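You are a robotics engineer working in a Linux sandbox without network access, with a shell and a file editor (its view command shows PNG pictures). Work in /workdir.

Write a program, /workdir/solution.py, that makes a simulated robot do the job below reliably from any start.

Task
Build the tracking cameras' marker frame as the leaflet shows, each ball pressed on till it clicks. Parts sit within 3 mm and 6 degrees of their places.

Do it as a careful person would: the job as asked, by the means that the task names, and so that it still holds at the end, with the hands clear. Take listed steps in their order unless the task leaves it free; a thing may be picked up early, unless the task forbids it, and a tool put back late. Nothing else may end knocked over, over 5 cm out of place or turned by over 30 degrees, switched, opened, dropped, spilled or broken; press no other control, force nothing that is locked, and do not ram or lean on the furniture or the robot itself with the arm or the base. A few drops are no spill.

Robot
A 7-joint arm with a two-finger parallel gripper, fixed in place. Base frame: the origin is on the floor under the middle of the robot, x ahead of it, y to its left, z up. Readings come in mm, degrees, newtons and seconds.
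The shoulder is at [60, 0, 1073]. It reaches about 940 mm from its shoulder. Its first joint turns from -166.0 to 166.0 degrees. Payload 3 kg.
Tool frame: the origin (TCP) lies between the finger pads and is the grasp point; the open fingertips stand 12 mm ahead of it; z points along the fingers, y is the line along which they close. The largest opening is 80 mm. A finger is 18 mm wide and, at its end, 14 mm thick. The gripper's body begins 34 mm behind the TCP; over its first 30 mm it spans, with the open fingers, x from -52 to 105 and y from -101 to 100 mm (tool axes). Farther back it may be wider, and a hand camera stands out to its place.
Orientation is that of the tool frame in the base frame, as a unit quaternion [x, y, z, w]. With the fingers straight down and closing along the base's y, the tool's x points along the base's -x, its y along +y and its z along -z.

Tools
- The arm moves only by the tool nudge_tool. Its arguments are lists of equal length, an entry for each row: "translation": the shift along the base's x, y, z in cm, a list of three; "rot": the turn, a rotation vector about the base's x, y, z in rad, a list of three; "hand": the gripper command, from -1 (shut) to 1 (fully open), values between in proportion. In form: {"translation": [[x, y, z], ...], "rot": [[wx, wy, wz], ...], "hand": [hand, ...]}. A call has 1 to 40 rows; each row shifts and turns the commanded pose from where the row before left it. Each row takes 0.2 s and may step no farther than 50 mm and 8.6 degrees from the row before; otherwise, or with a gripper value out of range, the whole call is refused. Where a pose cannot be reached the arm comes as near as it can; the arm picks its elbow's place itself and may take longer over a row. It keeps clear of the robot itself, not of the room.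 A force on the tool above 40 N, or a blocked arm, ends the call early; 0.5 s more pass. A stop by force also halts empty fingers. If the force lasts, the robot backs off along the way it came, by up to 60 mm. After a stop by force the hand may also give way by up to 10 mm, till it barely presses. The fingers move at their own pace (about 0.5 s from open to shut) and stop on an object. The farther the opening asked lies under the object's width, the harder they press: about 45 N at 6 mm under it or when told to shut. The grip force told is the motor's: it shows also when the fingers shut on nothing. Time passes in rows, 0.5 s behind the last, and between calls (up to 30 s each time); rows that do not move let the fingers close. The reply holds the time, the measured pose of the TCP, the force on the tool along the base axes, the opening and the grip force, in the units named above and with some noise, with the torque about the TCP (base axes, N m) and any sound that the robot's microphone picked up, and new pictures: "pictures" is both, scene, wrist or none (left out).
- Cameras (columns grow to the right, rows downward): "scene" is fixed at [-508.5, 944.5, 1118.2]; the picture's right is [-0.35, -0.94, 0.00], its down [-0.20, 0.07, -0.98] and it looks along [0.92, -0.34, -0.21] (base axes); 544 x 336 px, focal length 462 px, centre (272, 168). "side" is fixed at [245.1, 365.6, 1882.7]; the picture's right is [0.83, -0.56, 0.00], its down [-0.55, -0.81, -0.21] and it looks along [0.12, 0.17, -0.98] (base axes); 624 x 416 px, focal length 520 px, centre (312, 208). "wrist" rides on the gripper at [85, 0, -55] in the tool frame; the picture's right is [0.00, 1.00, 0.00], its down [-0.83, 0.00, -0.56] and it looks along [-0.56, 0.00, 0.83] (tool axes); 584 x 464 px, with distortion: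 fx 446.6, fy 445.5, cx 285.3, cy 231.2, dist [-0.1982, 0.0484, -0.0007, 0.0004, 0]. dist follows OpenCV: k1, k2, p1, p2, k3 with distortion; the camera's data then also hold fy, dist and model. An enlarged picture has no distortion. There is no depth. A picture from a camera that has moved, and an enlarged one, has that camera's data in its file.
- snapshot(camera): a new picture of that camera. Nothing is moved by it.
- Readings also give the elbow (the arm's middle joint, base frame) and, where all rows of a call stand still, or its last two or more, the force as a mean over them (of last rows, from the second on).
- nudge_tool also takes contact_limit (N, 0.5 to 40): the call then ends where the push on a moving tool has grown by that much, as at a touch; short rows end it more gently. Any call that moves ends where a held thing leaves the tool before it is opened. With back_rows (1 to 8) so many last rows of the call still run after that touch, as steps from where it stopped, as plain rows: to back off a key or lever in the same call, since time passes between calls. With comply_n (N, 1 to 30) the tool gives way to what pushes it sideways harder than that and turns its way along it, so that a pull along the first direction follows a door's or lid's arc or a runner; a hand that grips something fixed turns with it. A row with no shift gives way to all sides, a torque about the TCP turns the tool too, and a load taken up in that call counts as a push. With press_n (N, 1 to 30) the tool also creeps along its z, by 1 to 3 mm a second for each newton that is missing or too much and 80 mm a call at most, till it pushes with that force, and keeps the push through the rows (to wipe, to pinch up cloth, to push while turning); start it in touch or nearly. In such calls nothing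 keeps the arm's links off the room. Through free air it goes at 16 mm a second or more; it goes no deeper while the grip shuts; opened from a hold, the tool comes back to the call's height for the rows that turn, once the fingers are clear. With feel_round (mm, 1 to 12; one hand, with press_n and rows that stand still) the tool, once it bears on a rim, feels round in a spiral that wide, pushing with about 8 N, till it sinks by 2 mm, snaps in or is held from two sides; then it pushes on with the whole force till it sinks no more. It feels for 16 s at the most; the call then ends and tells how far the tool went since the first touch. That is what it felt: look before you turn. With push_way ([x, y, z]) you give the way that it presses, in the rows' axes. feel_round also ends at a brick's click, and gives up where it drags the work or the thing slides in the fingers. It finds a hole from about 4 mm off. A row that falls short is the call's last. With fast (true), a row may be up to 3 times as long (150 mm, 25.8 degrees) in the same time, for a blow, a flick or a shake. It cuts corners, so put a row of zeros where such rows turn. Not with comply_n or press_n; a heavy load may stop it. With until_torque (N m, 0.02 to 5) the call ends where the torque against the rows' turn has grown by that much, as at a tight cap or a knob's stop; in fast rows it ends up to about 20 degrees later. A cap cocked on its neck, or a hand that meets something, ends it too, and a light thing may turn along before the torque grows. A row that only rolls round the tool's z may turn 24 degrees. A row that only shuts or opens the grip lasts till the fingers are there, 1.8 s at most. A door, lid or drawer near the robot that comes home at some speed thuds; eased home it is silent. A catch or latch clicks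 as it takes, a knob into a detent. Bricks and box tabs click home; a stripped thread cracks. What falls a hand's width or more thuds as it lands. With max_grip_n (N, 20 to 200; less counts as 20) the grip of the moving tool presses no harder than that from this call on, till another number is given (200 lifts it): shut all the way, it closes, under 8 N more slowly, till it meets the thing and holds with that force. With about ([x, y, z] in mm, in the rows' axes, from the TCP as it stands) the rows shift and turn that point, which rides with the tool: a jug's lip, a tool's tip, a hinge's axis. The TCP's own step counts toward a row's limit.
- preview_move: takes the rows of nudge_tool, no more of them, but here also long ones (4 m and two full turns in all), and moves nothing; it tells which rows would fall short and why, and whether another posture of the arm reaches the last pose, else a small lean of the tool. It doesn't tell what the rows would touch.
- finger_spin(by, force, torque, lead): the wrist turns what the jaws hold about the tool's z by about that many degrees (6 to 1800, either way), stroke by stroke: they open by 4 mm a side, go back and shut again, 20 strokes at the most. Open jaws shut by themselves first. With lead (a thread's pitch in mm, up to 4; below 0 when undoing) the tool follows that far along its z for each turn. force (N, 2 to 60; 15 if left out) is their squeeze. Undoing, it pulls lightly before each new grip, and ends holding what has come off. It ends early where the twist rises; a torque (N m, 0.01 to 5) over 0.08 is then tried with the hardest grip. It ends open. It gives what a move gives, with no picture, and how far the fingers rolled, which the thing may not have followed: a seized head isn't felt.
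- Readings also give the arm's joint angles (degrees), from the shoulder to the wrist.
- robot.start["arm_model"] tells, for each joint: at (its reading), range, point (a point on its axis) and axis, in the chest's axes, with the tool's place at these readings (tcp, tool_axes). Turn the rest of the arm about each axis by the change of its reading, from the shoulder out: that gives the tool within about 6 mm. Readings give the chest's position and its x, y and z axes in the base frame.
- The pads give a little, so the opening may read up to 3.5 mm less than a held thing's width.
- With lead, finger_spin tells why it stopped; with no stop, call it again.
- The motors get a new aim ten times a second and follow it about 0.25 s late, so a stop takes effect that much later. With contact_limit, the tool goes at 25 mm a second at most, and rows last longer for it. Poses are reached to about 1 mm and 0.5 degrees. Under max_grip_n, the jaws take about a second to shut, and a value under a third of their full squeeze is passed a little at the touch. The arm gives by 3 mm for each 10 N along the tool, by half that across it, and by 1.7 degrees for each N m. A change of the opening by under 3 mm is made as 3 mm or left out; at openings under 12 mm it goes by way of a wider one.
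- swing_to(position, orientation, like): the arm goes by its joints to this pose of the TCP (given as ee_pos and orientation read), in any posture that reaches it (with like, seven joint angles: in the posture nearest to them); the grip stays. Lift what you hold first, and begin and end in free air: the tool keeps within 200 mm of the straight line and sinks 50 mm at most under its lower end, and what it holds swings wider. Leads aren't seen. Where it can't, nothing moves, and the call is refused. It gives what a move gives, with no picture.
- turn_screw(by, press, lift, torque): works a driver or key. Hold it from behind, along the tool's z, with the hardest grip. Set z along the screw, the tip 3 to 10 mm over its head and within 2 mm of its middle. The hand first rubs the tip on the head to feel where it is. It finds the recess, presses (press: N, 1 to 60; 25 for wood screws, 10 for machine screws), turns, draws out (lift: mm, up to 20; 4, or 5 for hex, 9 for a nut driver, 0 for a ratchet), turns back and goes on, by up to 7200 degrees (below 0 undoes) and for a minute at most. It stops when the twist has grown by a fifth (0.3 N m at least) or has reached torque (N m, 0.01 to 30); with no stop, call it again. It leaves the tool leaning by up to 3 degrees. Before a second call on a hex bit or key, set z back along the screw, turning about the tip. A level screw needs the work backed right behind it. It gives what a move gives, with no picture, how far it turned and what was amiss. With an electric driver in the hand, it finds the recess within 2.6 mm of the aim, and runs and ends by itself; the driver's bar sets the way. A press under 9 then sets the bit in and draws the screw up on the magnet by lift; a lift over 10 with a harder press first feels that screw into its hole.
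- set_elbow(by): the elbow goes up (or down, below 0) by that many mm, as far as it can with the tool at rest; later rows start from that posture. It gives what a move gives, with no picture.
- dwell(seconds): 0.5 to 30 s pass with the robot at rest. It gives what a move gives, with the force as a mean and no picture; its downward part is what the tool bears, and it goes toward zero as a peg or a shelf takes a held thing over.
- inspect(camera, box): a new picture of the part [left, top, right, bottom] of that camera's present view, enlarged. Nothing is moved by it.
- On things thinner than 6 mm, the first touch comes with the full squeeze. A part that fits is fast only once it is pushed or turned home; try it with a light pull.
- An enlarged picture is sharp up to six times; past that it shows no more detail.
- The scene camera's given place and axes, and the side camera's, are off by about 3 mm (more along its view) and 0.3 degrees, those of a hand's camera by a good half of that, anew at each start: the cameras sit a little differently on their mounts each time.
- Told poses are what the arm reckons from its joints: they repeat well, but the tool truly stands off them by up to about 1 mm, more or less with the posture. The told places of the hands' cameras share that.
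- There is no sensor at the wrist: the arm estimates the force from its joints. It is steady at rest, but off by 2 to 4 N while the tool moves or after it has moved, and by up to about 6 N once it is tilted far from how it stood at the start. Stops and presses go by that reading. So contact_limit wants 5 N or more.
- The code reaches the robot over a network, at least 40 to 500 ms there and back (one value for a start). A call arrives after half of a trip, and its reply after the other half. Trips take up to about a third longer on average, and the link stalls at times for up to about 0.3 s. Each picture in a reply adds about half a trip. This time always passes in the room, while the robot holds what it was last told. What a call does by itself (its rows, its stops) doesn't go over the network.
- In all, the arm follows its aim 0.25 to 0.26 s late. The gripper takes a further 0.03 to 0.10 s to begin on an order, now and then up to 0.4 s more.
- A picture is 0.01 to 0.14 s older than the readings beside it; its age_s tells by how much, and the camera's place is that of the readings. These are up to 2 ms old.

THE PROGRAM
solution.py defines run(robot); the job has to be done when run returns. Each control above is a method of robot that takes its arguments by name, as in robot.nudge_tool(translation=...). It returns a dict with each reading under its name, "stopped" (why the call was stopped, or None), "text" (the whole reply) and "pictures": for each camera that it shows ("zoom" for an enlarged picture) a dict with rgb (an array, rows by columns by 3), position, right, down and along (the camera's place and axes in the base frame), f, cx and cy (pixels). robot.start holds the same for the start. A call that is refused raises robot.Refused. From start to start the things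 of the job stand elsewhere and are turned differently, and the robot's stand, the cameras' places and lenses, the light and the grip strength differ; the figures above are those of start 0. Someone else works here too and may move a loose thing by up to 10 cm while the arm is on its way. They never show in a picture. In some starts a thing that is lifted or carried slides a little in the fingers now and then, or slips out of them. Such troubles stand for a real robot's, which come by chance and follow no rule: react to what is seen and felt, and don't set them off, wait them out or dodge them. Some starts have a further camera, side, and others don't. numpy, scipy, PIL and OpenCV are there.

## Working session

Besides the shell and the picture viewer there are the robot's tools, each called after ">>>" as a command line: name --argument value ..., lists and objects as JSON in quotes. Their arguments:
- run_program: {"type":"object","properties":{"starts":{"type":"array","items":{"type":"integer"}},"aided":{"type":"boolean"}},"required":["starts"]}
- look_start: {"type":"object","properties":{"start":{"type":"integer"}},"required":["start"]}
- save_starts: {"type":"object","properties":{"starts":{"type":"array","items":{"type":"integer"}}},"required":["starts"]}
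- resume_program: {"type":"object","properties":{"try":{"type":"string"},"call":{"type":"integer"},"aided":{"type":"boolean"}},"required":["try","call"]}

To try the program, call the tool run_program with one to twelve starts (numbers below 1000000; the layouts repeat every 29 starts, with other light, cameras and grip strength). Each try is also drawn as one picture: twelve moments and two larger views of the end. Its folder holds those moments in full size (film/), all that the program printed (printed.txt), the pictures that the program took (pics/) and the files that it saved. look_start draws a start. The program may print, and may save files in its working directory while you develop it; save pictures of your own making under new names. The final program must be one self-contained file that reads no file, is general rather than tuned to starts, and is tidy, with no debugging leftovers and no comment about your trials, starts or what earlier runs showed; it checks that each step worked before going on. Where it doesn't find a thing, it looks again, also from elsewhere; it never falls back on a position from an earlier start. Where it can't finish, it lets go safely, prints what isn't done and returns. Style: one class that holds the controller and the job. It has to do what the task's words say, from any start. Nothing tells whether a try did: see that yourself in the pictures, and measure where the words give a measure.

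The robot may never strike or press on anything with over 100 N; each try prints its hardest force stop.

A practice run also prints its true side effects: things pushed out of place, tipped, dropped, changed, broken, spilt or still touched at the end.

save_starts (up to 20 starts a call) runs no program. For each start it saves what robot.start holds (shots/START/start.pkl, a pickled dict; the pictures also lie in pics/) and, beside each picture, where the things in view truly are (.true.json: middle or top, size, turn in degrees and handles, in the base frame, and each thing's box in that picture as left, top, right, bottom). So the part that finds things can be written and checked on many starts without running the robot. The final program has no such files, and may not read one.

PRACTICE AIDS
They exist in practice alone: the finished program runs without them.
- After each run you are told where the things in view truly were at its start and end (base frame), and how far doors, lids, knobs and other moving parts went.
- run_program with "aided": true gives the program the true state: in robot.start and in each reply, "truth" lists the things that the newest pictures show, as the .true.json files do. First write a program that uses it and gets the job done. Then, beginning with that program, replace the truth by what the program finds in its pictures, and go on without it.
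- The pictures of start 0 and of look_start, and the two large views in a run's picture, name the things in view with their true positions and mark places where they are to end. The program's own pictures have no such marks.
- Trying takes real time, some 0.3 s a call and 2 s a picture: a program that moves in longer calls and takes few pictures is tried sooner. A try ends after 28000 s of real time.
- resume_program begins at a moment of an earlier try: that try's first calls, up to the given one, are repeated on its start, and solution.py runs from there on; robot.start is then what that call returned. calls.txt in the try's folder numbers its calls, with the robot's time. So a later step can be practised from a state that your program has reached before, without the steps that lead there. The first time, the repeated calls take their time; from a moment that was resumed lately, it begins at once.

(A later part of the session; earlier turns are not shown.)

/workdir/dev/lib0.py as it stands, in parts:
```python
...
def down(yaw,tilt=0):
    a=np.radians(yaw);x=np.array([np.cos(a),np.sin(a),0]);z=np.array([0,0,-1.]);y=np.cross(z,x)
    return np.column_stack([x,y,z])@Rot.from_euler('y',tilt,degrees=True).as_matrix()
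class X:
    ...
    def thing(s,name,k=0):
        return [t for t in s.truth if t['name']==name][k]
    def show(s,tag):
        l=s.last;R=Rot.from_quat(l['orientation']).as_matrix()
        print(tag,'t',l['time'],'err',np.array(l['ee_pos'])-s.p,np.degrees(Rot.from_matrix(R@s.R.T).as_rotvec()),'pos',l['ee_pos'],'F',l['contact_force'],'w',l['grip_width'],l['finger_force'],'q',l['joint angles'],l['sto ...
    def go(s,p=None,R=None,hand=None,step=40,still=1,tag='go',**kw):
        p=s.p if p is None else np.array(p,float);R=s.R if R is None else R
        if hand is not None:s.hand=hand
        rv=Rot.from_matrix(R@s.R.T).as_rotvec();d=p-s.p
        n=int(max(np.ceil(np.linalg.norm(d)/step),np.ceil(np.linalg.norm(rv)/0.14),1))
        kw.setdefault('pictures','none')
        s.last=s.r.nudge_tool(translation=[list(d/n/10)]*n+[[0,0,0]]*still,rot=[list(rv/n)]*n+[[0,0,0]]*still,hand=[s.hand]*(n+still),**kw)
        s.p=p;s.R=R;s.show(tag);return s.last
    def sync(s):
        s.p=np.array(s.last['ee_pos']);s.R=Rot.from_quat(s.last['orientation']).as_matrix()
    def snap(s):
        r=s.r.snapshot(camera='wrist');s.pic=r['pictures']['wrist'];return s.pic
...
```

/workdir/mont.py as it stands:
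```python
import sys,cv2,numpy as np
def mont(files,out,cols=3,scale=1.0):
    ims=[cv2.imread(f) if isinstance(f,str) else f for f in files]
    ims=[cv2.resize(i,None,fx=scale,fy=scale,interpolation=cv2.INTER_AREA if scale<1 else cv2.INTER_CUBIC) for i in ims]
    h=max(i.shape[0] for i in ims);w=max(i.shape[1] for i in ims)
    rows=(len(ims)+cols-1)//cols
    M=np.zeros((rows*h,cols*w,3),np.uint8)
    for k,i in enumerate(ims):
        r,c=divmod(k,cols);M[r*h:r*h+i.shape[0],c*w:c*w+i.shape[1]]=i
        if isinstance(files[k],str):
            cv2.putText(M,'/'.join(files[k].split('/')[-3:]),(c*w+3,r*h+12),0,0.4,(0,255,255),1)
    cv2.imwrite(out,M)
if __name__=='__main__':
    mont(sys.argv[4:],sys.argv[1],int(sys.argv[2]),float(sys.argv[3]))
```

```bash
cd /workdir; grep -v '^zoom' runs/005_start24/printed.txt | sed -e "s/'truth'.*//" -e "s/\[.joints allow.*//" -e 's/pos \[[^]]*\]//' -e 's/w 80.0 0..//'| cut -c1-330; python3 mont.py tmp/a.png 3 0.9 $(ls runs/005_start24/pics/*zoom.png)
```

```text
go t 1.6 err [ 0.73  0.19 -1.1 ] [-0.11 -0.11 -0.11]  F [-0.3, -0.8, 1.0]  q [73.6, 6.7, 5.6, 121.3, -0.7, 51.9, 79.8] None 
yaw 180 t 4.5 err [ 0.43  0.19 -0.8 ] [ 0.02  0.16 -0.09]  F [0.7, -1.5, 0.9]  q [67.8, 6.8, 11.6, 121.2, -1.5, 52.1, 1.0] None 
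yaw 200 t 6.0 err [ 0.23  0.29 -0.8 ] [-0.01  0.16 -0.13]  F [0.4, -0.9, 0.8]  q [66.3, 6.9, 13.1, 121.2, -1.8, 52.2, -18.7] None 
yaw 220 t 7.4 err [ 0.03  0.49 -1.  ] [-0.1   0.06 -0.24]  F [0.9, -1.0, 1.1]  q [64.9, 7.0, 14.6, 121.1, -2.1, 52.3, -38.3] None 
yaw 240 t 8.9 err [-0.27  0.59 -0.8 ] [-0.11  0.04 -0.18]  F [0.0, -1.2, 1.6]  q [63.4, 7.0, 16.2, 121.1, -2.4, 52.3, -58.1] None 
yaw 260 t 10.4 err [ 0.03  0.19 -0.8 ] [-0.13 -0.09 -0.06]  F [0.2, -0.9, 0.7]  q [61.9, 7.0, 17.7, 121.2, -2.8, 52.2, -78.0] None 
yaw 280 t 11.8 err [ 0.23  0.29 -0.7 ] [-0.   -0.23  0.09]  F [0.1, -0.2, 2.6]  q [60.4, 7.1, 19.3, 121.2, -3.1, 52.2, -97.9] None 
yaw 300 t 13.5 err [ 0.23  0.29 -0.7 ] [-0.04  0.23 -0.1 ]  F [-0.3, -0.6, 1.1]  q [58.8, 7.2, 20.8, 121.1, -3.0, 52.3, -117.8] None 
yaw 320 t 14.9 err [ 0.53  0.09 -0.7 ] [ 0.07  0.15 -0.06]  F [-0.1, -0.2, 1.7]  q [63.9, 6.9, 15.5, 121.2, -2.2, 52.2, -138.5] None 
yaw 340 t 16.4 err [ 0.33  0.19 -0.7 ] [0.1  0.06 0.12]  F [0.0, -0.4, 0.5]  q [62.4, 7.0, 17.2, 121.2, -2.5, 52.2, -158.3] None 
yaw 360 t 17.8 err [ 0.33  0.29 -0.6 ] [ 0.02  0.16 -0.09]  F [0.8, 0.4, 1.0]  q [60.8, 7.0, 18.8, 121.2, -2.8, 52.1, -178.0] None 
yaw 380 t 19.3 err [ 0.23  0.29 -0.2 ] [0.16 0.01 0.11]  F [-0.4, -1.6, 1.6]  q [59.2, 7.1, 20.4, 121.2, -3.1, 52.1, -197.9] None 
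yaw 360 t 20.7 err [-0.07  0.29 -0.3 ] [0.   0.   0.07]  F [0.0, 0.0, 1.3]  q [59.9, 7.1, 19.7, 121.2, -3.0, 52.1, -178.0] None 
yaw 330 t 22.4 err [ 0.43  0.09 -0.4 ] [-0.05  0.1  -0.19]  F [0.1, -0.6, 0.7]  q [60.9, 7.1, 18.7, 121.2, -2.7, 52.2, -148.0] None 
yaw 300 t 24.1 err [ 0.13  0.19 -0.5 ] [-0.04  0.23  0.12]  F [0.6, -0.5, 0.7]  q [61.9, 7.0, 17.6, 121.2, -2.4, 52.2, -118.4] None 
yaw 270 t 25.7 err [ 0.53  0.09 -0.6 ] [0.03 0.34 0.23]  F [0.5, 0.2, 0.7]  q [62.9, 7.0, 16.6, 121.2, -2.1, 52.1, -88.8] None 
yaw 240 t 27.4 err [ 0.03  0.19 -0.5 ] [ 0.11 -0.04 -0.07]  F [-0.4, -2.1, 1.5]  q [64.0, 6.9, 15.5, 121.3, -2.4, 52.0, -58.3] None 
yaw 210 t 29.1 err [ 0.03  0.19 -0.6 ] [ 0.03 -0.16 -0.09]  F [-0.7, -1.7, 1.5]  q [65.0, 6.8, 14.5, 121.3, -2.2, 52.0, -28.4] None 
yaw 180 t 30.7 err [ 0.13  0.09 -0.8 ] [ 0.    0.   -0.09]  F [0.2, -0.6, 0.1]  q [66.0, 6.8, 13.5, 121.3, -2.0, 52.0, 1.4] None 
yaw 150 t 32.4 err [ 0.13  0.09 -0.8 ] [0.   0.   0.07]  F [-0.3, -0.2, 0.6]  q [67.0, 6.8, 12.4, 121.3, -1.9, 52.0, 31.2] None 
yaw 120 t 34.2 err [ 0.13 -0.21 -0.4 ] [0.   0.   0.01]  F [-0.2, 0.6, 1.2]  q [68.0, 6.7, 11.4, 121.3, -1.7, 52.1, 61.2] None 
yaw 90 t 35.9 err [-0.07 -0.01 -0.5 ] [-0.11  0.01 -0.13]  F [0.8, -0.3, -0.1]  q [69.1, 6.8, 10.4, 121.2, -1.6, 52.2, 91.3] None 
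yaw 150 t 38.3 err [ 0.03  0.09 -0.3 ] [ 0.1   0.05 -0.19]  F [0.6, -0.1, 1.1]  q [70.4, 6.7, 9.0, 121.3, -1.2, 52.1, 31.0] None 
yaw 220 t 41.0 err [-0.17  0.19 -0.2 ] [0.   0.   0.11]  F [1.3, -0.7, 2.9]  q [65.3, 6.8, 14.2, 121.2, -2.1, 52.2, -38.5] None 
zero t 42.0 err [-0.07  0.19 -0.1 ] [ 0.    0.   -0.04]  F [1.2, -0.6, 2.8]  q [65.3, 6.8, 14.2, 121.2, -2.1, 52.2, -38.5] None ['mean force', "joints allow a turn about the tool's z of"]
zero t 43.1 err [-0.17  0.19 -0.2 ] [ 0.    0.   -0.04]  F [1.3, -0.7, 2.8]  q [65.3, 6.8, 14.2, 121.2, -2.1, 52.2, -38.5] None ['mean force', "joints allow a turn about the tool's z of"]
zero t 44.1 err [-0.17  0.19 -0.2 ] [ 0.    0.   -0.04]  F [1.3, -0.7, 2.9]  q [65.3, 6.8, 14.2, 121.2, -2.1, 52.2, -38.5] None ['mean force', "joints allow a turn about the tool's z of"]
small t 45.0 err [-0.47  0.19 -0.2 ] [ 0.    0.   -0.04]  F [1.3, -0.7, 2.9]  q [65.3, 6.8, 14.2, 121.2, -2.1, 52.2, -38.5] None 
small t 45.9 err [ 0.53  0.49 -0.2 ] [ 0.    0.   -0.04]  F [0.0, -0.5, 1.8]  q [65.2, 6.9, 14.2, 121.2, -2.1, 52.2, -38.5] None 
small t 46.7 err [ 0.13  0.49 -0.2 ] [ 0.    0.   -0.04]  F [0.0, -0.4, 1.8]  q [65.2, 6.9, 14.2, 121.2, -2.1, 52.2, -38.5] None 
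small t 47.6 err [-0.17  0.49 -0.2 ] [ 0.    0.   -0.04]  F [0.1, -0.6, 1.9]  q [65.2, 6.9, 14.2, 121.2, -2.1, 52.2, -38.5] None 
small t 48.5 err [ 0.33  0.49 -0.1 ] [ 0.    0.   -0.04]  F [0.8, -0.5, 2.8]  q [65.2, 6.9, 14.2, 121.1, -2.1, 52.2, -38.6] None 
small t 49.3 err [-0.07  0.49 -0.1 ] [ 0.    0.   -0.04]  F [0.7, -0.6, 2.8]  q [65.2, 6.9, 14.2, 121.1, -2.1, 52.2, -38.6] None 
small t 50.2 err [ 0.23  0.49 -0.1 ] [ 0.    0.   -0.04]  F [0.7, -0.4, 2.8]  q [65.2, 6.9, 14.2, 121.1, -2.1, 52.2, -38.6] None 
small t 51.0 err [ 0.53  0.49 -0.1 ] [ 0.    0.   -0.04]  F [0.8, -0.5, 2.8]  q [65.2, 6.9, 14.2, 121.1, -2.1, 52.2, -38.6] None 
small t 51.9 err [0.13 0.19 0.1 ] [ 0.    0.   -0.04]  F [0.4, 0.3, 1.9]  q [65.2, 6.9, 14.2, 121.2, -2.1, 52.2, -38.5] None 
small t 52.8 err [0.53 0.19 0.1 ] [ 0.    0.   -0.04]  F [0.3, 0.4, 1.8]  q [65.2, 6.9, 14.2, 121.2, -2.1, 52.2, -38.5] None 
small t 53.6 err [0.83 0.19 0.1 ] [ 0.    0.   -0.04]  F [0.4, 0.4, 1.8]  q [65.2, 6.9, 14.2, 121.2, -2.1, 52.2, -38.5] None 
small t 54.5 err [-0.27  0.09 -0.3 ] [ 0.    0.   -0.04]  F [0.5, -0.6, 0.6]  q [65.3, 6.8, 14.3, 121.3, -2.1, 52.2, -38.4] None 
down t 55.3 err [-0.27  0.29 -0.2 ] [ 0.    0.   -0.04]  F [-0.3, 0.5, 1.7]  q [65.2, 7.2, 14.3, 121.5, -2.3, 51.5, -38.3] None 
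down t 56.2 err [-0.37 -0.01 -0.1 ] [ 0.    0.   -0.04]  F [0.4, -0.1, 1.3]  q [65.2, 7.6, 14.3, 121.8, -2.4, 50.8, -38.2] None 
down t 57.0 err [-0.17  0.39 -0.2 ] [ 0.    0.   -0.04]  F [-0.3, 0.1, 2.0]  q [65.2, 8.1, 14.3, 122.1, -2.6, 50.1, -38.1] None 
down t 58.0 err [ 0.53  0.39 -1.2 ] [ 0.    0.   -0.04]  F [1.0, 0.6, 1.2]  q [69.0, 12.2, 10.3, 124.0, -3.2, 44.1, -37.8] None 
zero t 58.9 err [ 0.23 -0.51 -0.9 ] [ 0.    0.   -0.04]  F [0.6, 0.1, 0.9]  q [69.0, 12.1, 10.3, 124.1, -3.1, 44.0, -37.8] None ['mean force', "joints allow a turn about the tool's z of"]
220 0 790 {'stopped': None, 'text': 'every row is in reach', 'every row is in reach': '', 
220 0 800 {'stopped': None, 'text': 'every row is in reach', 'every row is in reach': '', 
220 0 810 {'stopped': None, 'text': 'would fall short: row 1 (row 1: the arm is stretched; short by 7.0 mm and 0.0 degrees; no clear posture reaches the last pose from here; it does with the tool turned by [26.0, 15.0, 0.0] degrees about the base axes)', 'would fall short': 'row 1 (row 1: the arm is stretched; short by 7.0 mm an
350 30 880 {'stopped': None, 'text': 'every row is in reach', 'every row is in reach': '', 
350 30 895 {'stopped': None, 'text': 'would fall short: row 1 (row 1: the arm is stretched; short by 13.0 mm and 4.0 degrees; no clear posture reaches the last pose from here)', 'would fall short': 'row 1 (row 1: the arm is stretched; short by 13.0 mm and 4.0 degrees; no clear posture reaches the last pose from here)', 
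350 -30 880 {'stopped': None, 'text': 'would fall short: row 1 (row 1: the arm is stretched; short by 147.0 mm and 55.0 degrees; no clear posture reaches the last pose from here)', 'would fall short': 'row 1 (row 1: the arm is stretched; short by 147.0 mm and 55.0 degrees; no clear posture reaches the last pose from here)', 
350 40 900 {'stopped': None, 'text': 'every row is in reach', 'every row is in reach': '', 
go t 62.6 err [ 0.23 -0.41 -0.9 ] [ 0.    0.   -0.04]  F [0.6, 0.0, 0.9] w 19.6 0.1 q [69.0, 12.1, 10.3, 124.1, -3.1, 44.0, -37.8] None ['mean force', "joints allow a turn about the tool's z of"]
go t 65.0 err [ 0.23 -0.41 -0.9 ] [ 0.    0.   -0.04]  F [0.6, 0.0, 0.8] w 0.0 26.4 q [69.0, 12.1, 10.3, 124.1, -3.1, 44.0, -37.8] None ['mean force', "joints allow a turn about the tool's z of"]
```

View /workdir/tmp/a.png

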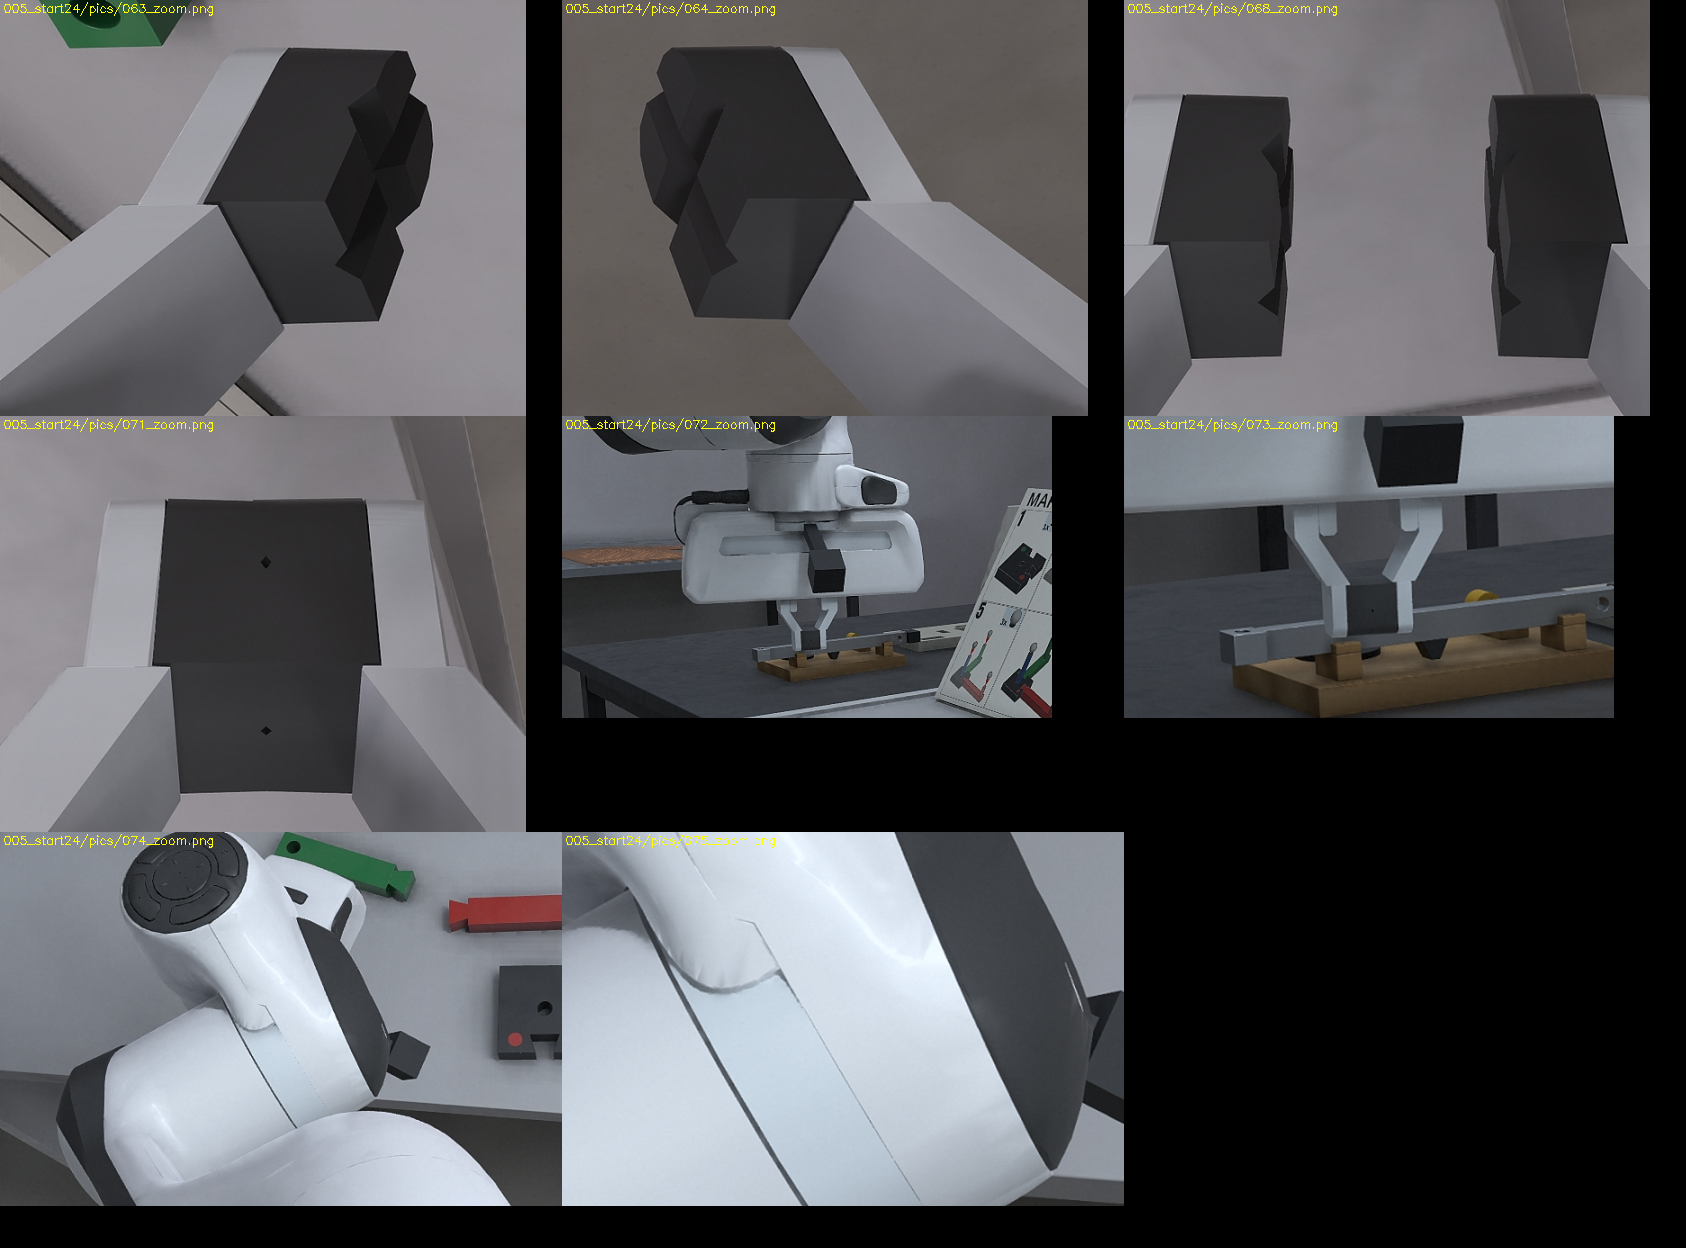

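```bash
cd /workdir; cat > dev/e3.py <<'E'
def run(robot):
    x=X(robot)
    def tr(name,k=0):
        x.truth=robot.snapshot(camera='side')['truth']
        t=x.thing(name,k);print('   TRUE',name,t['centre'],t['yaw'],t['tilt'],t['foot_top_z']);return np.array(t['centre']),t['yaw']
    st={'yaw':180.}
    def fly(p,yaw,hand=None,tag='fly'):
        az=np.degrees(np.arctan2(p[1],p[0]-60));yaw=(yaw-az-45)%360+45+az
        n=int(abs(yaw-st['yaw'])//150)+1;p0=x.p.copy();y0=st['yaw']
        for k in range(1,n+1): x.go(p0+(np.array(p)-p0)*k/n,down(y0+(yaw-y0)*k/n),hand=hand,tag=tag,still=0)
        st['yaw']=yaw
    def d(yaw): return np.array([np.cos(np.radians(yaw)),np.sin(np.radians(yaw)),0])
    Z=np.array([0,0,1.])
    def guarded(dz,lim,tag):
        x.go(x.p-Z*dz,step=4,still=0,contact_limit=lim,tag=tag)
        if x.last['stopped']: x.sync()
    c,y=tr('corner block')
    g=c+d(y+45)*36
    fly(g+Z*80,y+225,hand=62/40-1)
    c,y=tr('corner block');g=c+d(y+45)*36
    fly(g+Z*40,y+225);x.snap()
    guarded(35,10,'down');x.go(hand=-1,still=3,tag='shut');x.snap();tr('corner block')
    x.go(x.p+Z*30);x.snap();tr('corner block')
    fly(x.p+[10,-20,0],y+225+30);tr('corner block');x.snap()
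    guarded(35,8,'down');x.go(hand=62/40-1,still=3);x.go(x.p+Z*80);tr('corner block')
    print(robot.set_elbow(by=100)['text'])
    # drag
    c,y=tr('green arm')
    fly(c+Z*60,y+90,hand=-1);c,y=tr('green arm');fly(c+Z*30,y+90)
    guarded(15,6,'touch');x.go(x.p-Z*2,tag='press')
    x.go(x.p+d(y+90)*30,step=5,tag='drag');x.go(x.p+Z*60);tr('green arm')
    # red arm
    c,y=tr('red arm');g=c-d(y)*33
    fly(g+Z*90,y+180,hand=0.2);c,y=tr('red arm');g=c-d(y)*33;fly(g+Z*60,y+180);x.snap()
    guarded(55,10,'down');x.go(hand=-1,still=3,tag='shut');x.snap();tr('red arm')
    x.go(x.p+Z*50);x.snap();robot.inspect(camera='wrist',box=[140,40,440,300])
    b,yb=tr('corner block');g=b+d(yb)*(24+50)
    fly(g+Z*55,yb+180);c,y=tr('red arm')
    fly(x.p+(b+d(yb)*107-c)*[1,1,0]-Z*25,yb+180);x.snap();robot.inspect(camera='wrist',box=[140,40,440,300]);tr('red arm')
    guarded(30,12,'insert');x.snap();tr('red arm');tr('corner block')
    x.last=robot.nudge_tool(translation=[[0,0,0]]*3,rot=[[0,0,0]]*3,hand=[-1]*3,press_n=15,feel_round=3,pictures='wrist');print(x.last['text']);x.sync()
    tr('red arm');tr('corner block')
    x.go(hand=0.2,still=3);x.go(x.p+Z*60);x.snap();tr('red arm');tr('corner block')
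E
sed -i "s/,\[k for k in l if k not in s.r.start\])/,{k:v for k,v in l.items() if k not in s.r.start and not k.startswith('joints')})/" dev/lib0.py
cat dev/lib0.py dev/e3.py > solution.py
```

```text
(no output)
```

>>> run_program --starts '[8]' --aided true

```text
start 8: the program ran to its end; ended at 93 s after 66 calls; force stops 0; side effects: none; picture: runs/006_start8/film.png
truly, at the start (base frame, mm): corner block middle [281.0, 527.0, 784.0], turned -133.0 degrees; red arm middle [289.0, 687.0, 784.0], turned -45.0 degrees; green arm middle [133.0, 760.0, 784.0], turned -109.0 degrees; green post middle [551.0, 368.0, 823.0], turned -34.0 degrees; blue post middle [596.0, 337.0, 838.0], turned -34.0 degrees; red post middle [568.0, 509.0, 805.0], turned -105.0 degrees; marker ball middle [609.0, 257.0, 811.0], turned -34.0 degrees; marker ball middle [563.0, 287.0, 811.0], turned -34.0 degrees; marker ball middle [517.0, 318.0, 811.0], turned -34.0 degrees; marker holder middle [580.0, 312.0, 788.0], turned -34.0 degrees
truly, at the end (base frame, mm): corner block middle [275.0, 505.0, 784.0], turned -113.0 degrees; red arm middle [287.0, 685.0, 784.0], turned -45.0 degrees; green arm middle [169.0, 847.0, 784.0], turned -109.0 degrees; green post middle [551.0, 368.0, 823.0], turned -34.0 degrees; blue post middle [596.0, 337.0, 838.0], turned -34.0 degrees; red post middle [568.0, 509.0, 805.0], turned -105.0 degrees; marker ball middle [609.0, 257.0, 811.0], turned -34.0 degrees; marker ball middle [563.0, 287.0, 811.0], turned -34.0 degrees; marker ball middle [517.0, 318.0, 811.0], turned -34.0 degrees; marker holder middle [580.0, 312.0, 788.0], turned -34.0 degrees
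ck [275.0, 505.0, 784.0] -113.0 0 [774.0, 794.0]
fly t 74.1 err [-19.78 -47.51  17.4 ] [-0.32 -0.03  0.03] pos [236.1, 526.1, 856.4] F [1.3, 2.7, -1.3] w 0.0 31.5 q [79.7, 20.8, -8.0, 126.2, 4.8, 33.5, -32.8] None {}
fly t 78.6 err [-20.19 -47.58  16.4 ] [ 0.67 -0.38 -0.16] pos [225.9, 389.3, 855.4] F [0.8, 4.2, -2.0] w 0.0 32.1 q [54.2, 4.4, 12.2, 152.6, -2.6, 22.4, -177.9] None {}
   TRUE red arm [287.0, 685.0, 784.0] -45.0 0 [774.0, 794.0]
fly t 81.4 err [ 8.82 97.51 29.8 ] [ 0.29 -0.22 -0.41] pos [201.1, 255.9, 843.8] F [0.2, 2.8, -0.7] w 0.0 31.9 q [23.4, -13.8, 49.1, 173.8, 34.9, 18.1, -208.5] None {'out of reach, approached as far as the arm can': 'row 4 (row 4: joint 4, 7 at its end (1 is at the shoulder); short by 6.0 mm and 0.0 degrees)'}
   TRUE red arm [287.0, 685.0, 784.0] -45.0 0 [774.0, 794.0]
insert t 84.8 err [ 8.62 97.41 29.4 ] [ 0.19 -0.29 -0.41] pos [200.9, 255.8, 813.4] F [0.9, 1.6, -0.4] w 0.0 31.9 q [-4.4, -3.2, 72.8, 173.8, 22.2, 7.4, -200.4] None {}
   TRUE red arm [287.0, 685.0, 784.0] -45.0 0 [774.0, 794.0]
   TRUE corner block [275.0, 505.0, 784.0] -113.0 0 [774.0, 794.0]
time: 87.6
ee_pos: [200.7, 255.2, 807.3]
orientation: [0.836, 0.549, 0.004, 0.0]
contact_force: [0.1, 1.8, -0.8]
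mean force: [-0.19, 2.95, -0.38]
wrist_torque: [-0.17, 0.0, -0.09]
grip_width: 0.0
finger_force: 32.2
joint angles: [-7.9, 1.2, 64.9, 174.0, -13.3, 5.2, -176.4]
elbow: [111.1, 68.0, 1388.0]
joints allow a turn about the tool's z of: [290.0, -20.0]
chest position: [-0.4, -0.0, 1073.1]
chest axes: [[1.0, 0.0, 0.0003], [0.0, 1.0, 0.0], [-0.0003, 0.0, 1.0]]
stops so far: 1
stopped in row 3: the arm was blocked (arm near the robot's body); the commanded pose is now the measured one
   TRUE red arm [287.0, 685.0, 784.0] -45.0 0 [774.0, 794.0]
   TRUE corner block [275.0, 505.0, 784.0] -113.0 0 [774.0, 794.0]
go t 90.3 err [ 0.1 -0.1  0.1] [-0.06  0.1   0.16] pos [200.8, 255.1, 807.4] F [0.5, 1.9, -0.7] w 47.7 0.0 q [-8.1, 1.1, 65.3, 174.1, -12.9, 5.2, -176.7] None {'mean force': [0.38, 1.9, -0.69], 'stops so far': 1}
go t 91.5 err [  0.2   0.1 -59.3] [0. 0. 0.] pos [200.9, 255.3, 808.0] F [-0.1, 1.1, -0.4] w 47.7 0.0 q [-21.0, 1.6, 76.4, 173.8, -18.6, 5.7, -172.7] None {'out of reach, approached as far as the arm can': 'row 1 (row 1: joint 4 at its end (1 is at the shoulder); short by 29.0 mm and 0.0 degrees)', 'stops so far': 1}
   TRUE red arm [287.0, 685.0, 784.0] -45.0 0 [774.0, 794.0]
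   TRUE corner block [275.0, 505.0, 784.0] -113.0 0 [774.0, 794.0]
```

```bash
cd /workdir; head -62 runs/006_start8/printed.txt | cut -c1-360; python3 mont.py tmp/a.png 4 0.7 $(ls runs/006_start8/pics/*wrist.png | head -9|tail -8)
```

```text
   TRUE corner block [281.0, 527.0, 784.0] -133.0 0 [774.0, 794.0]
fly t 4.4 err [-1.03 -0.56 -0.75] [ 0.11 -0.04  0.31] pos [381.0, 279.5, 942.3] F [1.9, 1.7, -0.7] w 62.1 0.2 q [38.9, -8.8, 2.2, 150.2, 0.6, 38.5, -95.7] None {}
fly t 8.6 err [-0.96 -0.72 -0.3 ] [-0.24 -0.09 -0.06] pos [281.3, 490.3, 863.7] F [1.0, 0.4, -0.8] w 62.1 0.1 q [48.9, 18.2, 16.3, 129.7, -9.6, 33.2, -199.5] None {}
   TRUE corner block [281.0, 527.0, 784.0] -133.0 0 [774.0, 794.0]
fly t 9.9 err [-1.16 -0.32  0.1 ] [-0.08 -0.08 -0.06] pos [281.1, 490.7, 824.1] F [1.6, 3.5, 0.3] w 62.1 0.0 q [49.7, 23.7, 15.0, 129.2, -12.9, 28.5, -197.0] None {}
down t 12.8 err [-1.16 -0.52 -0.1 ] [-0.08 -0.08 -0.06] pos [281.1, 490.5, 788.9] F [1.9, 3.8, -0.1] w 62.1 0.1 q [52.1, 28.5, 12.2, 128.2, -14.3, 24.6, -196.0] None {}
shut t 14.5 err [-1.06 -0.72  0.  ] [-0.16 -0.   -0.06] pos [281.2, 490.3, 789.0] F [2.3, 4.2, -0.8] w 45.9 40.8 q [52.0, 28.5, 12.3, 128.2, -14.3, 24.7, -196.1] None {'mean force': [1.61, 3.4, 0.29]}
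   TRUE corner block [280.0, 527.0, 784.0] -134.0 0 [774.0, 794.0]
go t 16.4 err [-1.56 -1.62 -0.4 ] [-0.32 -0.01 -0.06] pos [280.7, 489.4, 818.6] F [1.5, 2.1, -7.0] w 45.9 40.7 q [50.3, 24.3, 14.4, 129.1, -12.9, 28.1, -197.1] None {}
   TRUE corner block [280.0, 524.0, 802.0] -136.0 19 [774.0, 830.0]
fly t 20.8 err [-1.79 -1.46  0.5 ] [ 0.11 -0.02  0.17] pos [283.8, 482.9, 819.5] F [-0.2, 1.7, -4.5] w 45.9 40.6 q [71.4, 22.8, -5.8, 130.6, 5.1, 26.6, -100.7] None {}
fly t 24.4 err [-2.62 -1.49 -0.4 ] [-0.06 -0.41 -0.05] pos [286.3, 476.2, 818.6] F [0.2, 2.5, -7.3] w 45.9 40.9 q [92.8, 25.1, -26.0, 130.9, 22.4, 28.0, -3.0] None {}
fly t 28.0 err [-2.86 -1.02  0.6 ] [-0.19  0.37  0.36] pos [289.4, 470.0, 819.6] F [-0.4, 3.0, -6.2] w 45.6 40.3 q [113.8, 32.8, -46.7, 129.4, 43.5, 35.3, 91.7] None {}
   TRUE corner block [273.0, 501.0, 802.0] -109.0 19 [774.0, 830.0]
down t 31.2 err [-2.76 -1.52  7.6 ] [-0.47 -0.13  0.1 ] pos [289.5, 469.5, 791.6] F [0.3, 1.5, -4.9] w 45.3 38.7 q [110.6, 36.1, -42.5, 128.4, 47.0, 32.7, 89.8] stopped in row 9: the force on the tool changed by as much as was asked; the commanded pose now lies on the row's line, as far along as the tool got {'stopped in row 9': "the force on the tool change
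go t 33.0 err [0.  0.1 0. ] [ 0.26 -0.01  0.  ] pos [289.5, 469.6, 791.6] F [0.7, 2.3, -1.5] w 62.1 0.1 q [110.5, 36.1, -42.4, 128.4, 47.0, 32.6, 89.8] None {'mean force': [0.74, 2.2, -1.88]}
go t 34.4 err [-0.2 -1.   0.1] [ 0.47  0.13 -0.1 ] pos [289.3, 468.5, 871.7] F [0.8, 2.4, -3.2] w 62.1 0.1 q [119.7, 25.3, -54.3, 131.4, 34.1, 38.2, 98.3] None {}
   TRUE corner block [275.0, 505.0, 784.0] -113.0 0 [774.0, 794.0]
time: 36.1
ee_pos: [289.5, 468.8, 871.3]
orientation: [0.485, 0.875, 0.0, 0.001]
contact_force: [0.5, 2.9, -2.5]
wrist_torque: [-0.26, 0.11, -0.04]
grip_width: 62.1
finger_force: 0.1
joint angles: [103.6, 18.8, -38.5, 132.5, 20.6, 34.4, 107.5]
elbow: [72.3, 170.1, 1350.8]
out of reach, approached as far as the arm can: row 1
chest position: [-0.2, -0.0, 1073.1]
chest axes: [[1.0, 0.0, 0.0], [0.0, 1.0, 0.0], [0.0, 0.0, 1.0]]
   TRUE green arm [133.0, 760.0, 784.0] -109.0 0 [774.0, 794.0]
fly t 40.2 err [-0.35  0.25  0.  ] [-0.2   0.16  0.04] pos [210.9, 615.0, 857.8] F [1.0, 3.4, -2.3] w 0.0 28.6 q [87.4, 31.5, -11.9, 108.2, 9.5, 41.5, 18.6] None {}
fly t 43.7 err [-0.5  0.2 -0.6] [-0.47 -0.73 -0.23] pos [132.5, 760.2, 843.4] F [1.0, 1.0, -2.0] w 0.0 29.3 q [78.5, 56.0, 9.6, 66.2, -10.1, 58.9, -71.6] None {}
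   TRUE green arm [169.0, 847.0, 784.0] -109.0 0 [774.0, 794.0]
fly t 45.4 err [-20.1 -46.7  15.2] [-0.19 -0.43 -0.34] pos [148.9, 800.3, 829.2] F [2.1, 0.5, -0.7] w 0.0 29.1 q [81.8, 80.6, 8.4, 22.7, -9.1, 77.0, -75.4] None {'out of reach, approached as far as the arm can': 'row 2 (row 2: the arm is stretched; short by 20.0 mm and 0.0 degrees)'}
touch t 47.0 err [-19.5 -47.2  15. ] [-0.19 -0.43 -0.45] pos [149.5, 799.8, 814.0] F [1.5, 1.0, 0.0] w 0.0 29.1 q [81.6, 79.1, 7.4, 27.7, -8.1, 73.6, -75.3] None {}
press t 48.1 err [-19.4 -47.2  14.9] [-0.19 -0.43 -0.45] pos [149.6, 799.8, 811.9] F [1.4, 1.6, -0.3] w 0.0 29.0 q [81.6, 79.3, 7.5, 27.7, -8.2, 73.4, -75.3] None {}
drag t 50.5 err [-19.17 -46.83  15.2 ] [-0.19 -0.43 -0.45] pos [178.2, 790.4, 812.2] F [0.8, 1.1, -1.3] w 0.0 29.1 q [80.9, 71.9, 1.8, 41.0, -2.4, 67.2, -78.3] None {}
go t 51.8 err [-18.87 -46.33  15.4 ] [-0.19 -0.43 -0.45] pos [178.5, 790.9, 872.4] F [-0.6, 1.9, -1.4] w 0.0 29.1 q [80.6, 66.0, 2.2, 43.0, -2.7, 71.2, -78.2] None {}
   TRUE green arm [169.0, 847.0, 784.0] -109.0 0 [774.0, 794.0]
   TRUE red arm [289.0, 687.0, 784.0] -45.0 0 [774.0, 794.0]
fly t 56.1 err [-20.12 -46.78  16.2 ] [-0.41  0.03 -0.26] pos [211.4, 727.0, 881.7] F [-0.9, 2.2, -1.8] w 47.7 0.0 q [88.4, 48.3, -14.3, 75.0, 12.4, 58.6, 14.4] None {}
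fly t 59.5 err [-20.17 -47.73  16.6 ] [ 0.47  0.55 -0.39] pos [245.5, 662.6, 890.6] F [1.1, 3.4, -0.9] w 47.7 0.1 q [101.3, 41.0, -32.6, 93.2, 26.9, 53.4, 104.2] None {}
   TRUE red arm [289.0, 687.0, 784.0] -45.0 0 [774.0, 794.0]
fly t 60.8 err [-19.77 -47.33  17.2 ] [ 0.47  0.55 -0.18] pos [245.9, 663.0, 861.2] F [0.5, 1.7, -1.7] w 47.7 0.0 q [100.1, 43.6, -31.0, 93.1, 28.0, 50.8, 103.4] None {}
down t 64.7 err [-19.87 -46.73  17.5 ] [ 0.43  0.44 -0.03] pos [245.8, 663.6, 806.5] F [0.5, 3.4, -0.5] w 47.7 0.0 q [99.0, 49.5, -29.3, 91.8, 31.5, 46.8, 101.5] None {}
shut t 66.4 err [-19.87 -47.43  16.7 ] [ 0.54  0.4  -0.03] pos [245.8, 662.9, 805.7] F [0.6, 3.7, -0.7] w 0.0 32.1 q [99.0, 49.4, -29.2, 92.0, 31.5, 46.5, 101.5] None {'mean force': [0.57, 3.58, -0.59]}
   TRUE red arm [287.0, 685.0, 784.0] -45.0 0 [774.0, 794.0]
go t 68.4 err [-20.17 -46.93  17.  ] [ 0.54  0.4  -0.03] pos [245.5, 663.4, 856.0] F [0.6, 3.9, -2.8] w 0.0 32.0 q [100.3, 44.3, -31.2, 93.0, 28.7, 50.4, 103.0] None {}
   TRUE corner block [275.0, 505.0, 784.0] -113.0 0 [774.0, 794.0]
fly t 74.1 err [-19.78 -47.51  17.4 ] [-0.32 -0.03  0.03] pos [236.1, 526.1, 856.4] F [1.3, 2.7, -1.3] w 0.0 31.5 q [79.7, 20.8, -8.0, 126.2, 4.8, 33.5, -32.8] None {}
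fly t 78.6 err [-20.19 -47.58  16.4 ] [ 0.67 -0.38 -0.16] pos [225.9, 389.3, 855.4] F [0.8, 4.2, -2.0] w 0.0 32.1 q [54.2, 4.4, 12.2, 152.6, -2.6, 22.4, -177.9] None {}
   TRUE red arm [287.0, 685.0, 784.0] -45.0 0 [774.0, 794.0]
fly t 81.4 err [ 8.82 97.51 29.8 ] [ 0.29 -0.22 -0.41] pos [201.1, 255.9, 843.8] F [0.2, 2.8, -0.7] w 0.0 31.9 q [23.4, -13.8, 49.1, 173.8, 34.9, 18.1, -208.5] None {'out of reach, approached as far as the arm can': 'row 4 (row 4: joint 4, 7 at its end (1 is at the shoulder); short by 6.0 mm and 0.0 degrees)'}
   TRUE red arm [287.0, 685.0, 784.0] -45.0 0 [774.0, 794.0]
insert t 84.8 err [ 8.62 97.41 29.4 ] [ 0.19 -0.29 -0.41] pos [200.9, 255.8, 813.4] F [0.9, 1.6, -0.4] w 0.0 31.9 q [-4.4, -3.2, 72.8, 173.8, 22.2, 7.4, -200.4] None {}
   TRUE red arm [287.0, 685.0, 784.0] -45.0 0 [774.0, 794.0]
   TRUE corner block [275.0, 505.0, 784.0] -113.0 0 [774.0, 794.0]
time: 87.6
ee_pos: [200.7, 255.2, 807.3]
orientation: [0.836, 0.549, 0.004, 0.0]
contact_force: [0.1, 1.8, -0.8]
```

View /workdir/tmp/a.png

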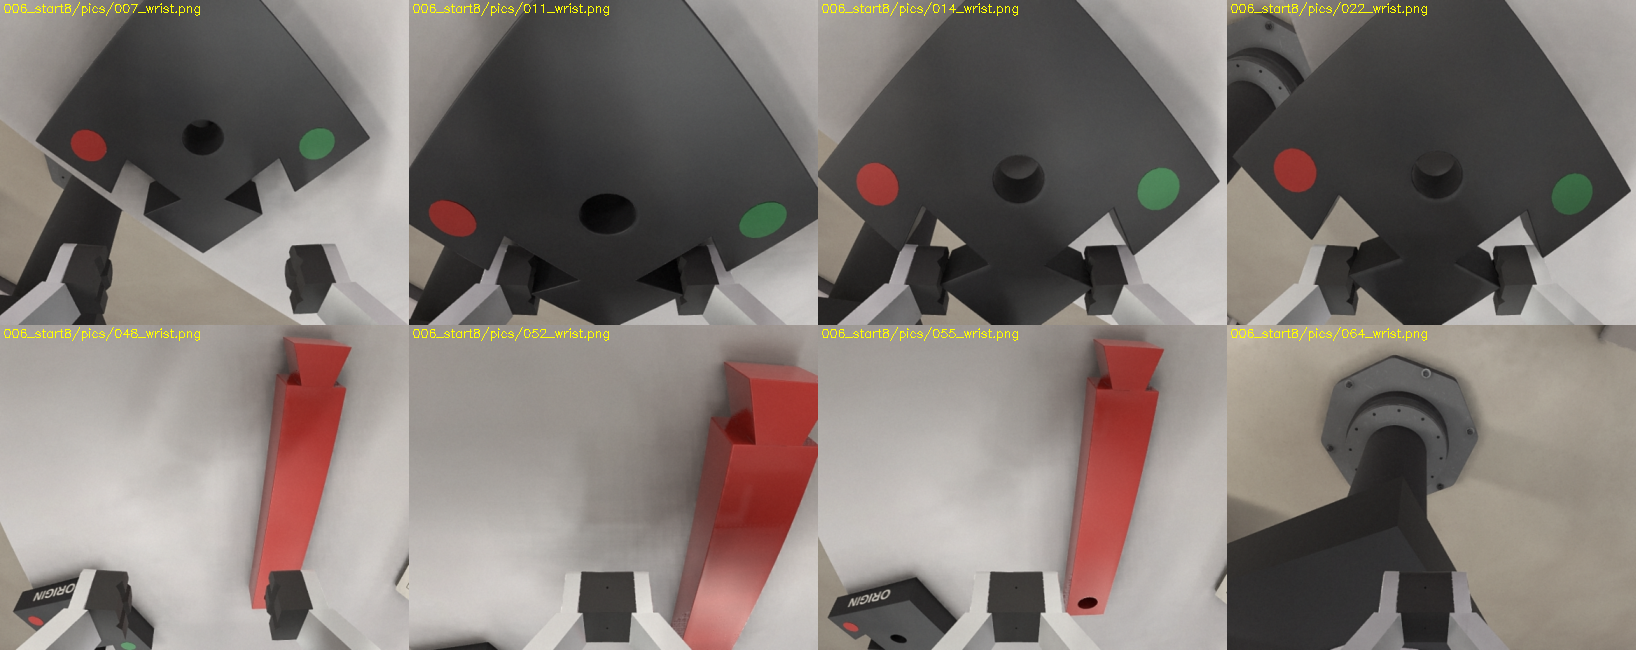

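```bash
cd /workdir; cat > dev/lib1.py <<'E'
import numpy as np, cv2, pickle, time
from scipy.spatial.transform import Rotation as Rot
np.set_printoptions(precision=2,suppress=True,linewidth=160)
UP=np.array([0,0,1.]);S=np.array([60,0,1073.])
def d(yaw): return np.array([np.cos(np.radians(yaw)),np.sin(np.radians(yaw)),0])
def down(yaw,tilt=0):
    x=d(yaw);z=-UP;y=np.cross(z,x)
    return np.column_stack([x,y,z])@Rot.from_euler('y',tilt,degrees=True).as_matrix()
def bearing(p): return np.degrees(np.arctan2(p[1],p[0]-60))
def unit(v): return v/np.linalg.norm(v,axis=-1,keepdims=True)
def posture(p,R):
    L1,L2=np.hypot(316,82.5),np.hypot(384,82.5);a1,a2=np.arctan2(82.5,316),np.arctan2(82.5,384)
    z=R[...,2];dot=lambda a,b:(a*b).sum(-1,keepdims=True)
    F=p-207*z-S;o=unit(F*[1,1,0]);o=unit(o-dot(o,z)*z)
    for _ in range(15):
        W=F-88*o;h=np.hypot(W[...,:1],W[...,1:2]);D=np.hypot(h,W[...,2:]);u=W*[1,1,0]/h
        b=np.arccos(np.clip((D*D-L1*L1-L2*L2)/(2*L1*L2),-1,1))
        j2=np.arctan2(h,W[...,2:])-np.arctan2(L2*np.sin(b),L1+L2*np.cos(b))-a1;j4=b+a1+a2
        f=u*np.sin(j2+j4)+UP*np.cos(j2+j4);n=unit(f-dot(f,z)*z);gap=np.linalg.norm(n-o,axis=-1);o=unit(o+n)
    bend=u*np.cos(j2+j4)-UP*np.sin(j2+j4)
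    j5=np.arctan2(dot(np.cross(bend,z),f),dot(bend,z));j6=np.arccos(dot(f,z))
    j7=np.arctan2(dot(np.cross(-o,R[...,0]),z),dot(-o,R[...,0]));j7=(j7+np.radians(225))%(2*np.pi)-np.radians(225)
    return np.degrees(np.concatenate([np.arctan2(u[...,1:2],u[...,:1]),j2,0*j2,j4,j5,j6,j7],-1)),L1+L2-D[...,0],gap
class X:
    def __init__(s,robot):
        s.r=robot;s.last=robot.start;s.hand=1.0;s.sync();s.truth=s.last.get('truth');s.t0=time.time()
    def thing(s,name,k=0): return [t for t in s.truth if t['name']==name][k]
    def tr(s,name,k=0,cam='side'):
        if cam: s.truth=s.r.snapshot(camera=cam)['truth']
        t=s.thing(name,k);print('   TRUE',name,t['centre'],t['yaw'],t['tilt'],t['foot_top_z']);return np.array(t['centre']),t['yaw']
    def show(s,tag):
        l=s.last;R=Rot.from_quat(l['orientation']).as_matrix()
        if 'truth' in l: s.truth=l['truth'] or s.truth
        print(tag,'t',l['time'],'err',np.array(l['ee_pos'])-s.p,np.degrees(Rot.from_matrix(R@s.R.T).as_rotvec()),'pos',l['ee_pos'],'F',l['contact_force'],'w',l['grip_width'],l['finger_force'],'q',np.round(l['joint angles']).astype(int),{k:v for k,v in l.items() if k not in s.r.start and not k.startswith(('joints','mean'))})
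    def go(s,p=None,R=None,hand=None,step=40,still=0,tag='go',**kw):
        p=s.p if p is None else np.array(p,float);R=s.R if R is None else R
        if hand is not None:s.hand=hand
        rv=Rot.from_matrix(R@s.R.T).as_rotvec();dd=p-s.p
        n=int(max(np.ceil(np.linalg.norm(dd)/step),np.ceil(np.linalg.norm(rv)/0.14),1))
        kw.setdefault('pictures','none')
        s.last=s.r.nudge_tool(translation=[list(dd/n/10)]*n+[[0,0,0]]*still,rot=[list(rv/n)]*n+[[0,0,0]]*still,hand=[s.hand]*(n+still),**kw)
        s.p=p;s.R=R;s.show(tag)
        if s.last['stopped'] or 'out of reach' in s.last['text'] or 'press_n' in kw: s.sync()
        return s.last
    def swing(s,p,R,tag='swing'):
        q,sl,gap=posture(np.array(p,float),R)
        s.last=s.r.swing_to(position=list(p),orientation=list(Rot.from_matrix(R).as_quat()),like=list(q))
        s.p=np.array(p,float);s.R=R;s.show(tag);print('     model',q,sl,gap)
    def sync(s):
        s.p=np.array(s.last['ee_pos']);s.R=Rot.from_quat(s.last['orientation']).as_matrix()
    def snap(s):
        r=s.r.snapshot(camera='wrist');s.pic=r['pictures']['wrist'];s.truth=r.get('truth');return s.pic
    def zoom(s,P,half,cam='wrist'):
        c=s.pic if cam=='wrist' else s.r.start['pictures'][cam]
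        d=np.array(P)-c['position'];z=d@c['along'];x=d@c['right']/z;y=d@c['down']/z
        k=1
        if 'dist' in c: r2=x*x+y*y;k=1+c['dist'][0]*r2+c['dist'][1]*r2*r2
        u=x*k*c['f']+c['cx'];v=y*k*c['f']+c['cy'];h=half/z*c['f']
        H,W=c['rgb'].shape[:2]
        box=[int(max(0,u-h*1.25)),int(max(0,v-h)),int(min(W,u+h*1.25)),int(min(H,v+h))]
        return s.r.inspect(camera=cam,box=box)['pictures']['zoom']
    def over(s,P,dist,yaw,tilt=34):
        R=down(yaw,tilt);along=R@np.array([-0.56,0,0.83]);cam=np.array(P)-along*dist
        s.swing(cam-R@np.array([85,0,-55]),R);s.snap()
    def guarded(s,dz,lim,tag): s.go(s.p-UP*dz,step=4,contact_limit=lim,tag=tag)
E
cat > dev/e4.py <<'E'
def run(robot):
    x=X(robot)
    c,y=x.tr('corner block')
    x.over(c+UP*10,260,bearing(c)+180);c,y=x.tr('corner block',cam=None);x.zoom(c+UP*10,50)
    x.zoom(c+UP*10+d(y)*32,22);x.zoom(c+UP*10+d(y+90)*32,22);x.zoom(c+UP*10,22)
    for name,L in(('green arm',126),('red arm',166)):
        c,y=x.tr(name)
        x.over(c+UP*10,260,bearing(c)+180);c,y=x.tr(name,cam=None);x.zoom(c+UP*10,L*0.48)
        x.zoom(c+UP*10-d(y)*(L/2-12),22);x.zoom(c+UP*10+d(y)*(L/2-12),22)
    # drag
    c,y=x.tr('green arm');x.go(hand=-1)
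    x.swing(c+UP*90,down(bearing(c)+180));c,y=x.tr('green arm');x.go(c+UP*28)
    x.guarded(15,6,'touch');x.go(x.p-UP*1,tag='press')
    x.go(x.p+d(y+90)*30,step=5,tag='drag');x.go(x.p+UP*80);x.tr('green arm')
    # red arm
    c,y=x.tr('red arm');g=c-d(y)*33;x.go(hand=0.2)
    x.swing(g+UP*90,down(y+180));x.snap();c,y=x.tr('red arm',cam=None);g=c-d(y)*33;x.go(g+UP*60)
    x.guarded(55,10,'down');x.go(hand=-1,still=3,tag='shut');x.snap();x.tr('red arm',cam=None)
    x.go(x.p+UP*70);x.snap();x.tr('red arm',cam=None)
    b,yb=x.tr('corner block');g=b+d(yb)*(24+50)
    x.swing(g+UP*75,down(yb+180));x.snap();c,y=x.tr('red arm',cam=None)
    x.go(x.p+(b+d(yb)*107-c)*[1,1,0]-UP*45);x.snap();x.tr('red arm',cam=None)
    x.guarded(30,12,'insert');x.snap();x.tr('red arm',cam=None);x.tr('corner block',cam=None)
    x.go(press_n=15,feel_round=3,still=2,tag='feel');x.snap();x.tr('red arm',cam=None);x.tr('corner block',cam=None)
    x.go(hand=0.2,still=3);x.go(x.p+UP*150);x.snap();x.tr('red arm',cam=None);x.tr('corner block',cam=None)
    # blue post
    c,y=x.tr('blue post');R=down(y+180);x.swing(c+UP*150,R);x.snap();c,y=x.tr('blue post',cam=None)
    x.go(c+UP*75);x.snap();x.guarded(38,10,'down');x.go(hand=-1,still=3,tag='shut');x.snap();x.tr('blue post',cam=None)
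    x.go(x.p+UP*30,step=5,tag='pull');x.go(x.p+UP*90);x.snap();c,y=x.tr('blue post',cam=None);x.zoom(c-UP*45,20);x.zoom(c,70,'scene');x.zoom(c-UP*45,35,'scene')
    b,yb=x.tr('corner block');x.go(x.p+(b-c)*[1,1,0]);x.go(x.p-UP*95);x.snap();c,y=x.tr('blue post',cam=None)
    x.go(x.p+(b-c)*[1,1,0]);x.guarded(60,10,'insert');x.snap();x.tr('blue post',cam=None)
    x.go(press_n=20,feel_round=3,still=2,tag='feel');x.snap();x.tr('blue post',cam=None)
    x.go(hand=0.2,still=3);x.go(x.p+UP*100);x.snap();x.tr('blue post',cam=None)
    # ball
    c,y=x.tr('marker ball');R=down(y+180);x.swing(c+UP*170,R);x.snap()
    x.go(c+UP*40);x.snap();x.zoom(c,22);x.guarded(36,10,'down');x.go(hand=-1,still=3,tag='shut');x.snap()
    x.go(x.p+UP*20,step=5,tag='pull');x.go(x.p+UP*10);x.snap();x.zoom(c,22);x.go(x.p+UP*120);x.snap();x.zoom(x.p-UP*10,18);x.zoom(x.p,35,'scene')
    b,yb=x.tr('blue post');x.go(x.p+(b-x.p)*[1,1,0]);x.go(b+UP*(58+17+12));x.snap();x.zoom(b+UP*62,22)
    print([t for t in x.truth if t['name']=='marker ball'])
    x.guarded(30,8,'insert');x.snap();print([t for t in x.truth if t['name'] in('marker ball','blue post')])
    x.go(press_n=25,feel_round=3,still=2,tag='feel');x.snap();print([t for t in x.truth if t['name'] in('marker ball','blue post')])
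    x.go(hand=0.2,still=3);x.go(x.p+UP*40);x.snap();print([t for t in x.truth if t['name'] in('marker ball','blue post')]);x.zoom(b+UP*60,35,'scene')
    print('real',time.time()-x.t0)
E
cat dev/lib1.py dev/e4.py > solution.py
```

```text
(no output)
```

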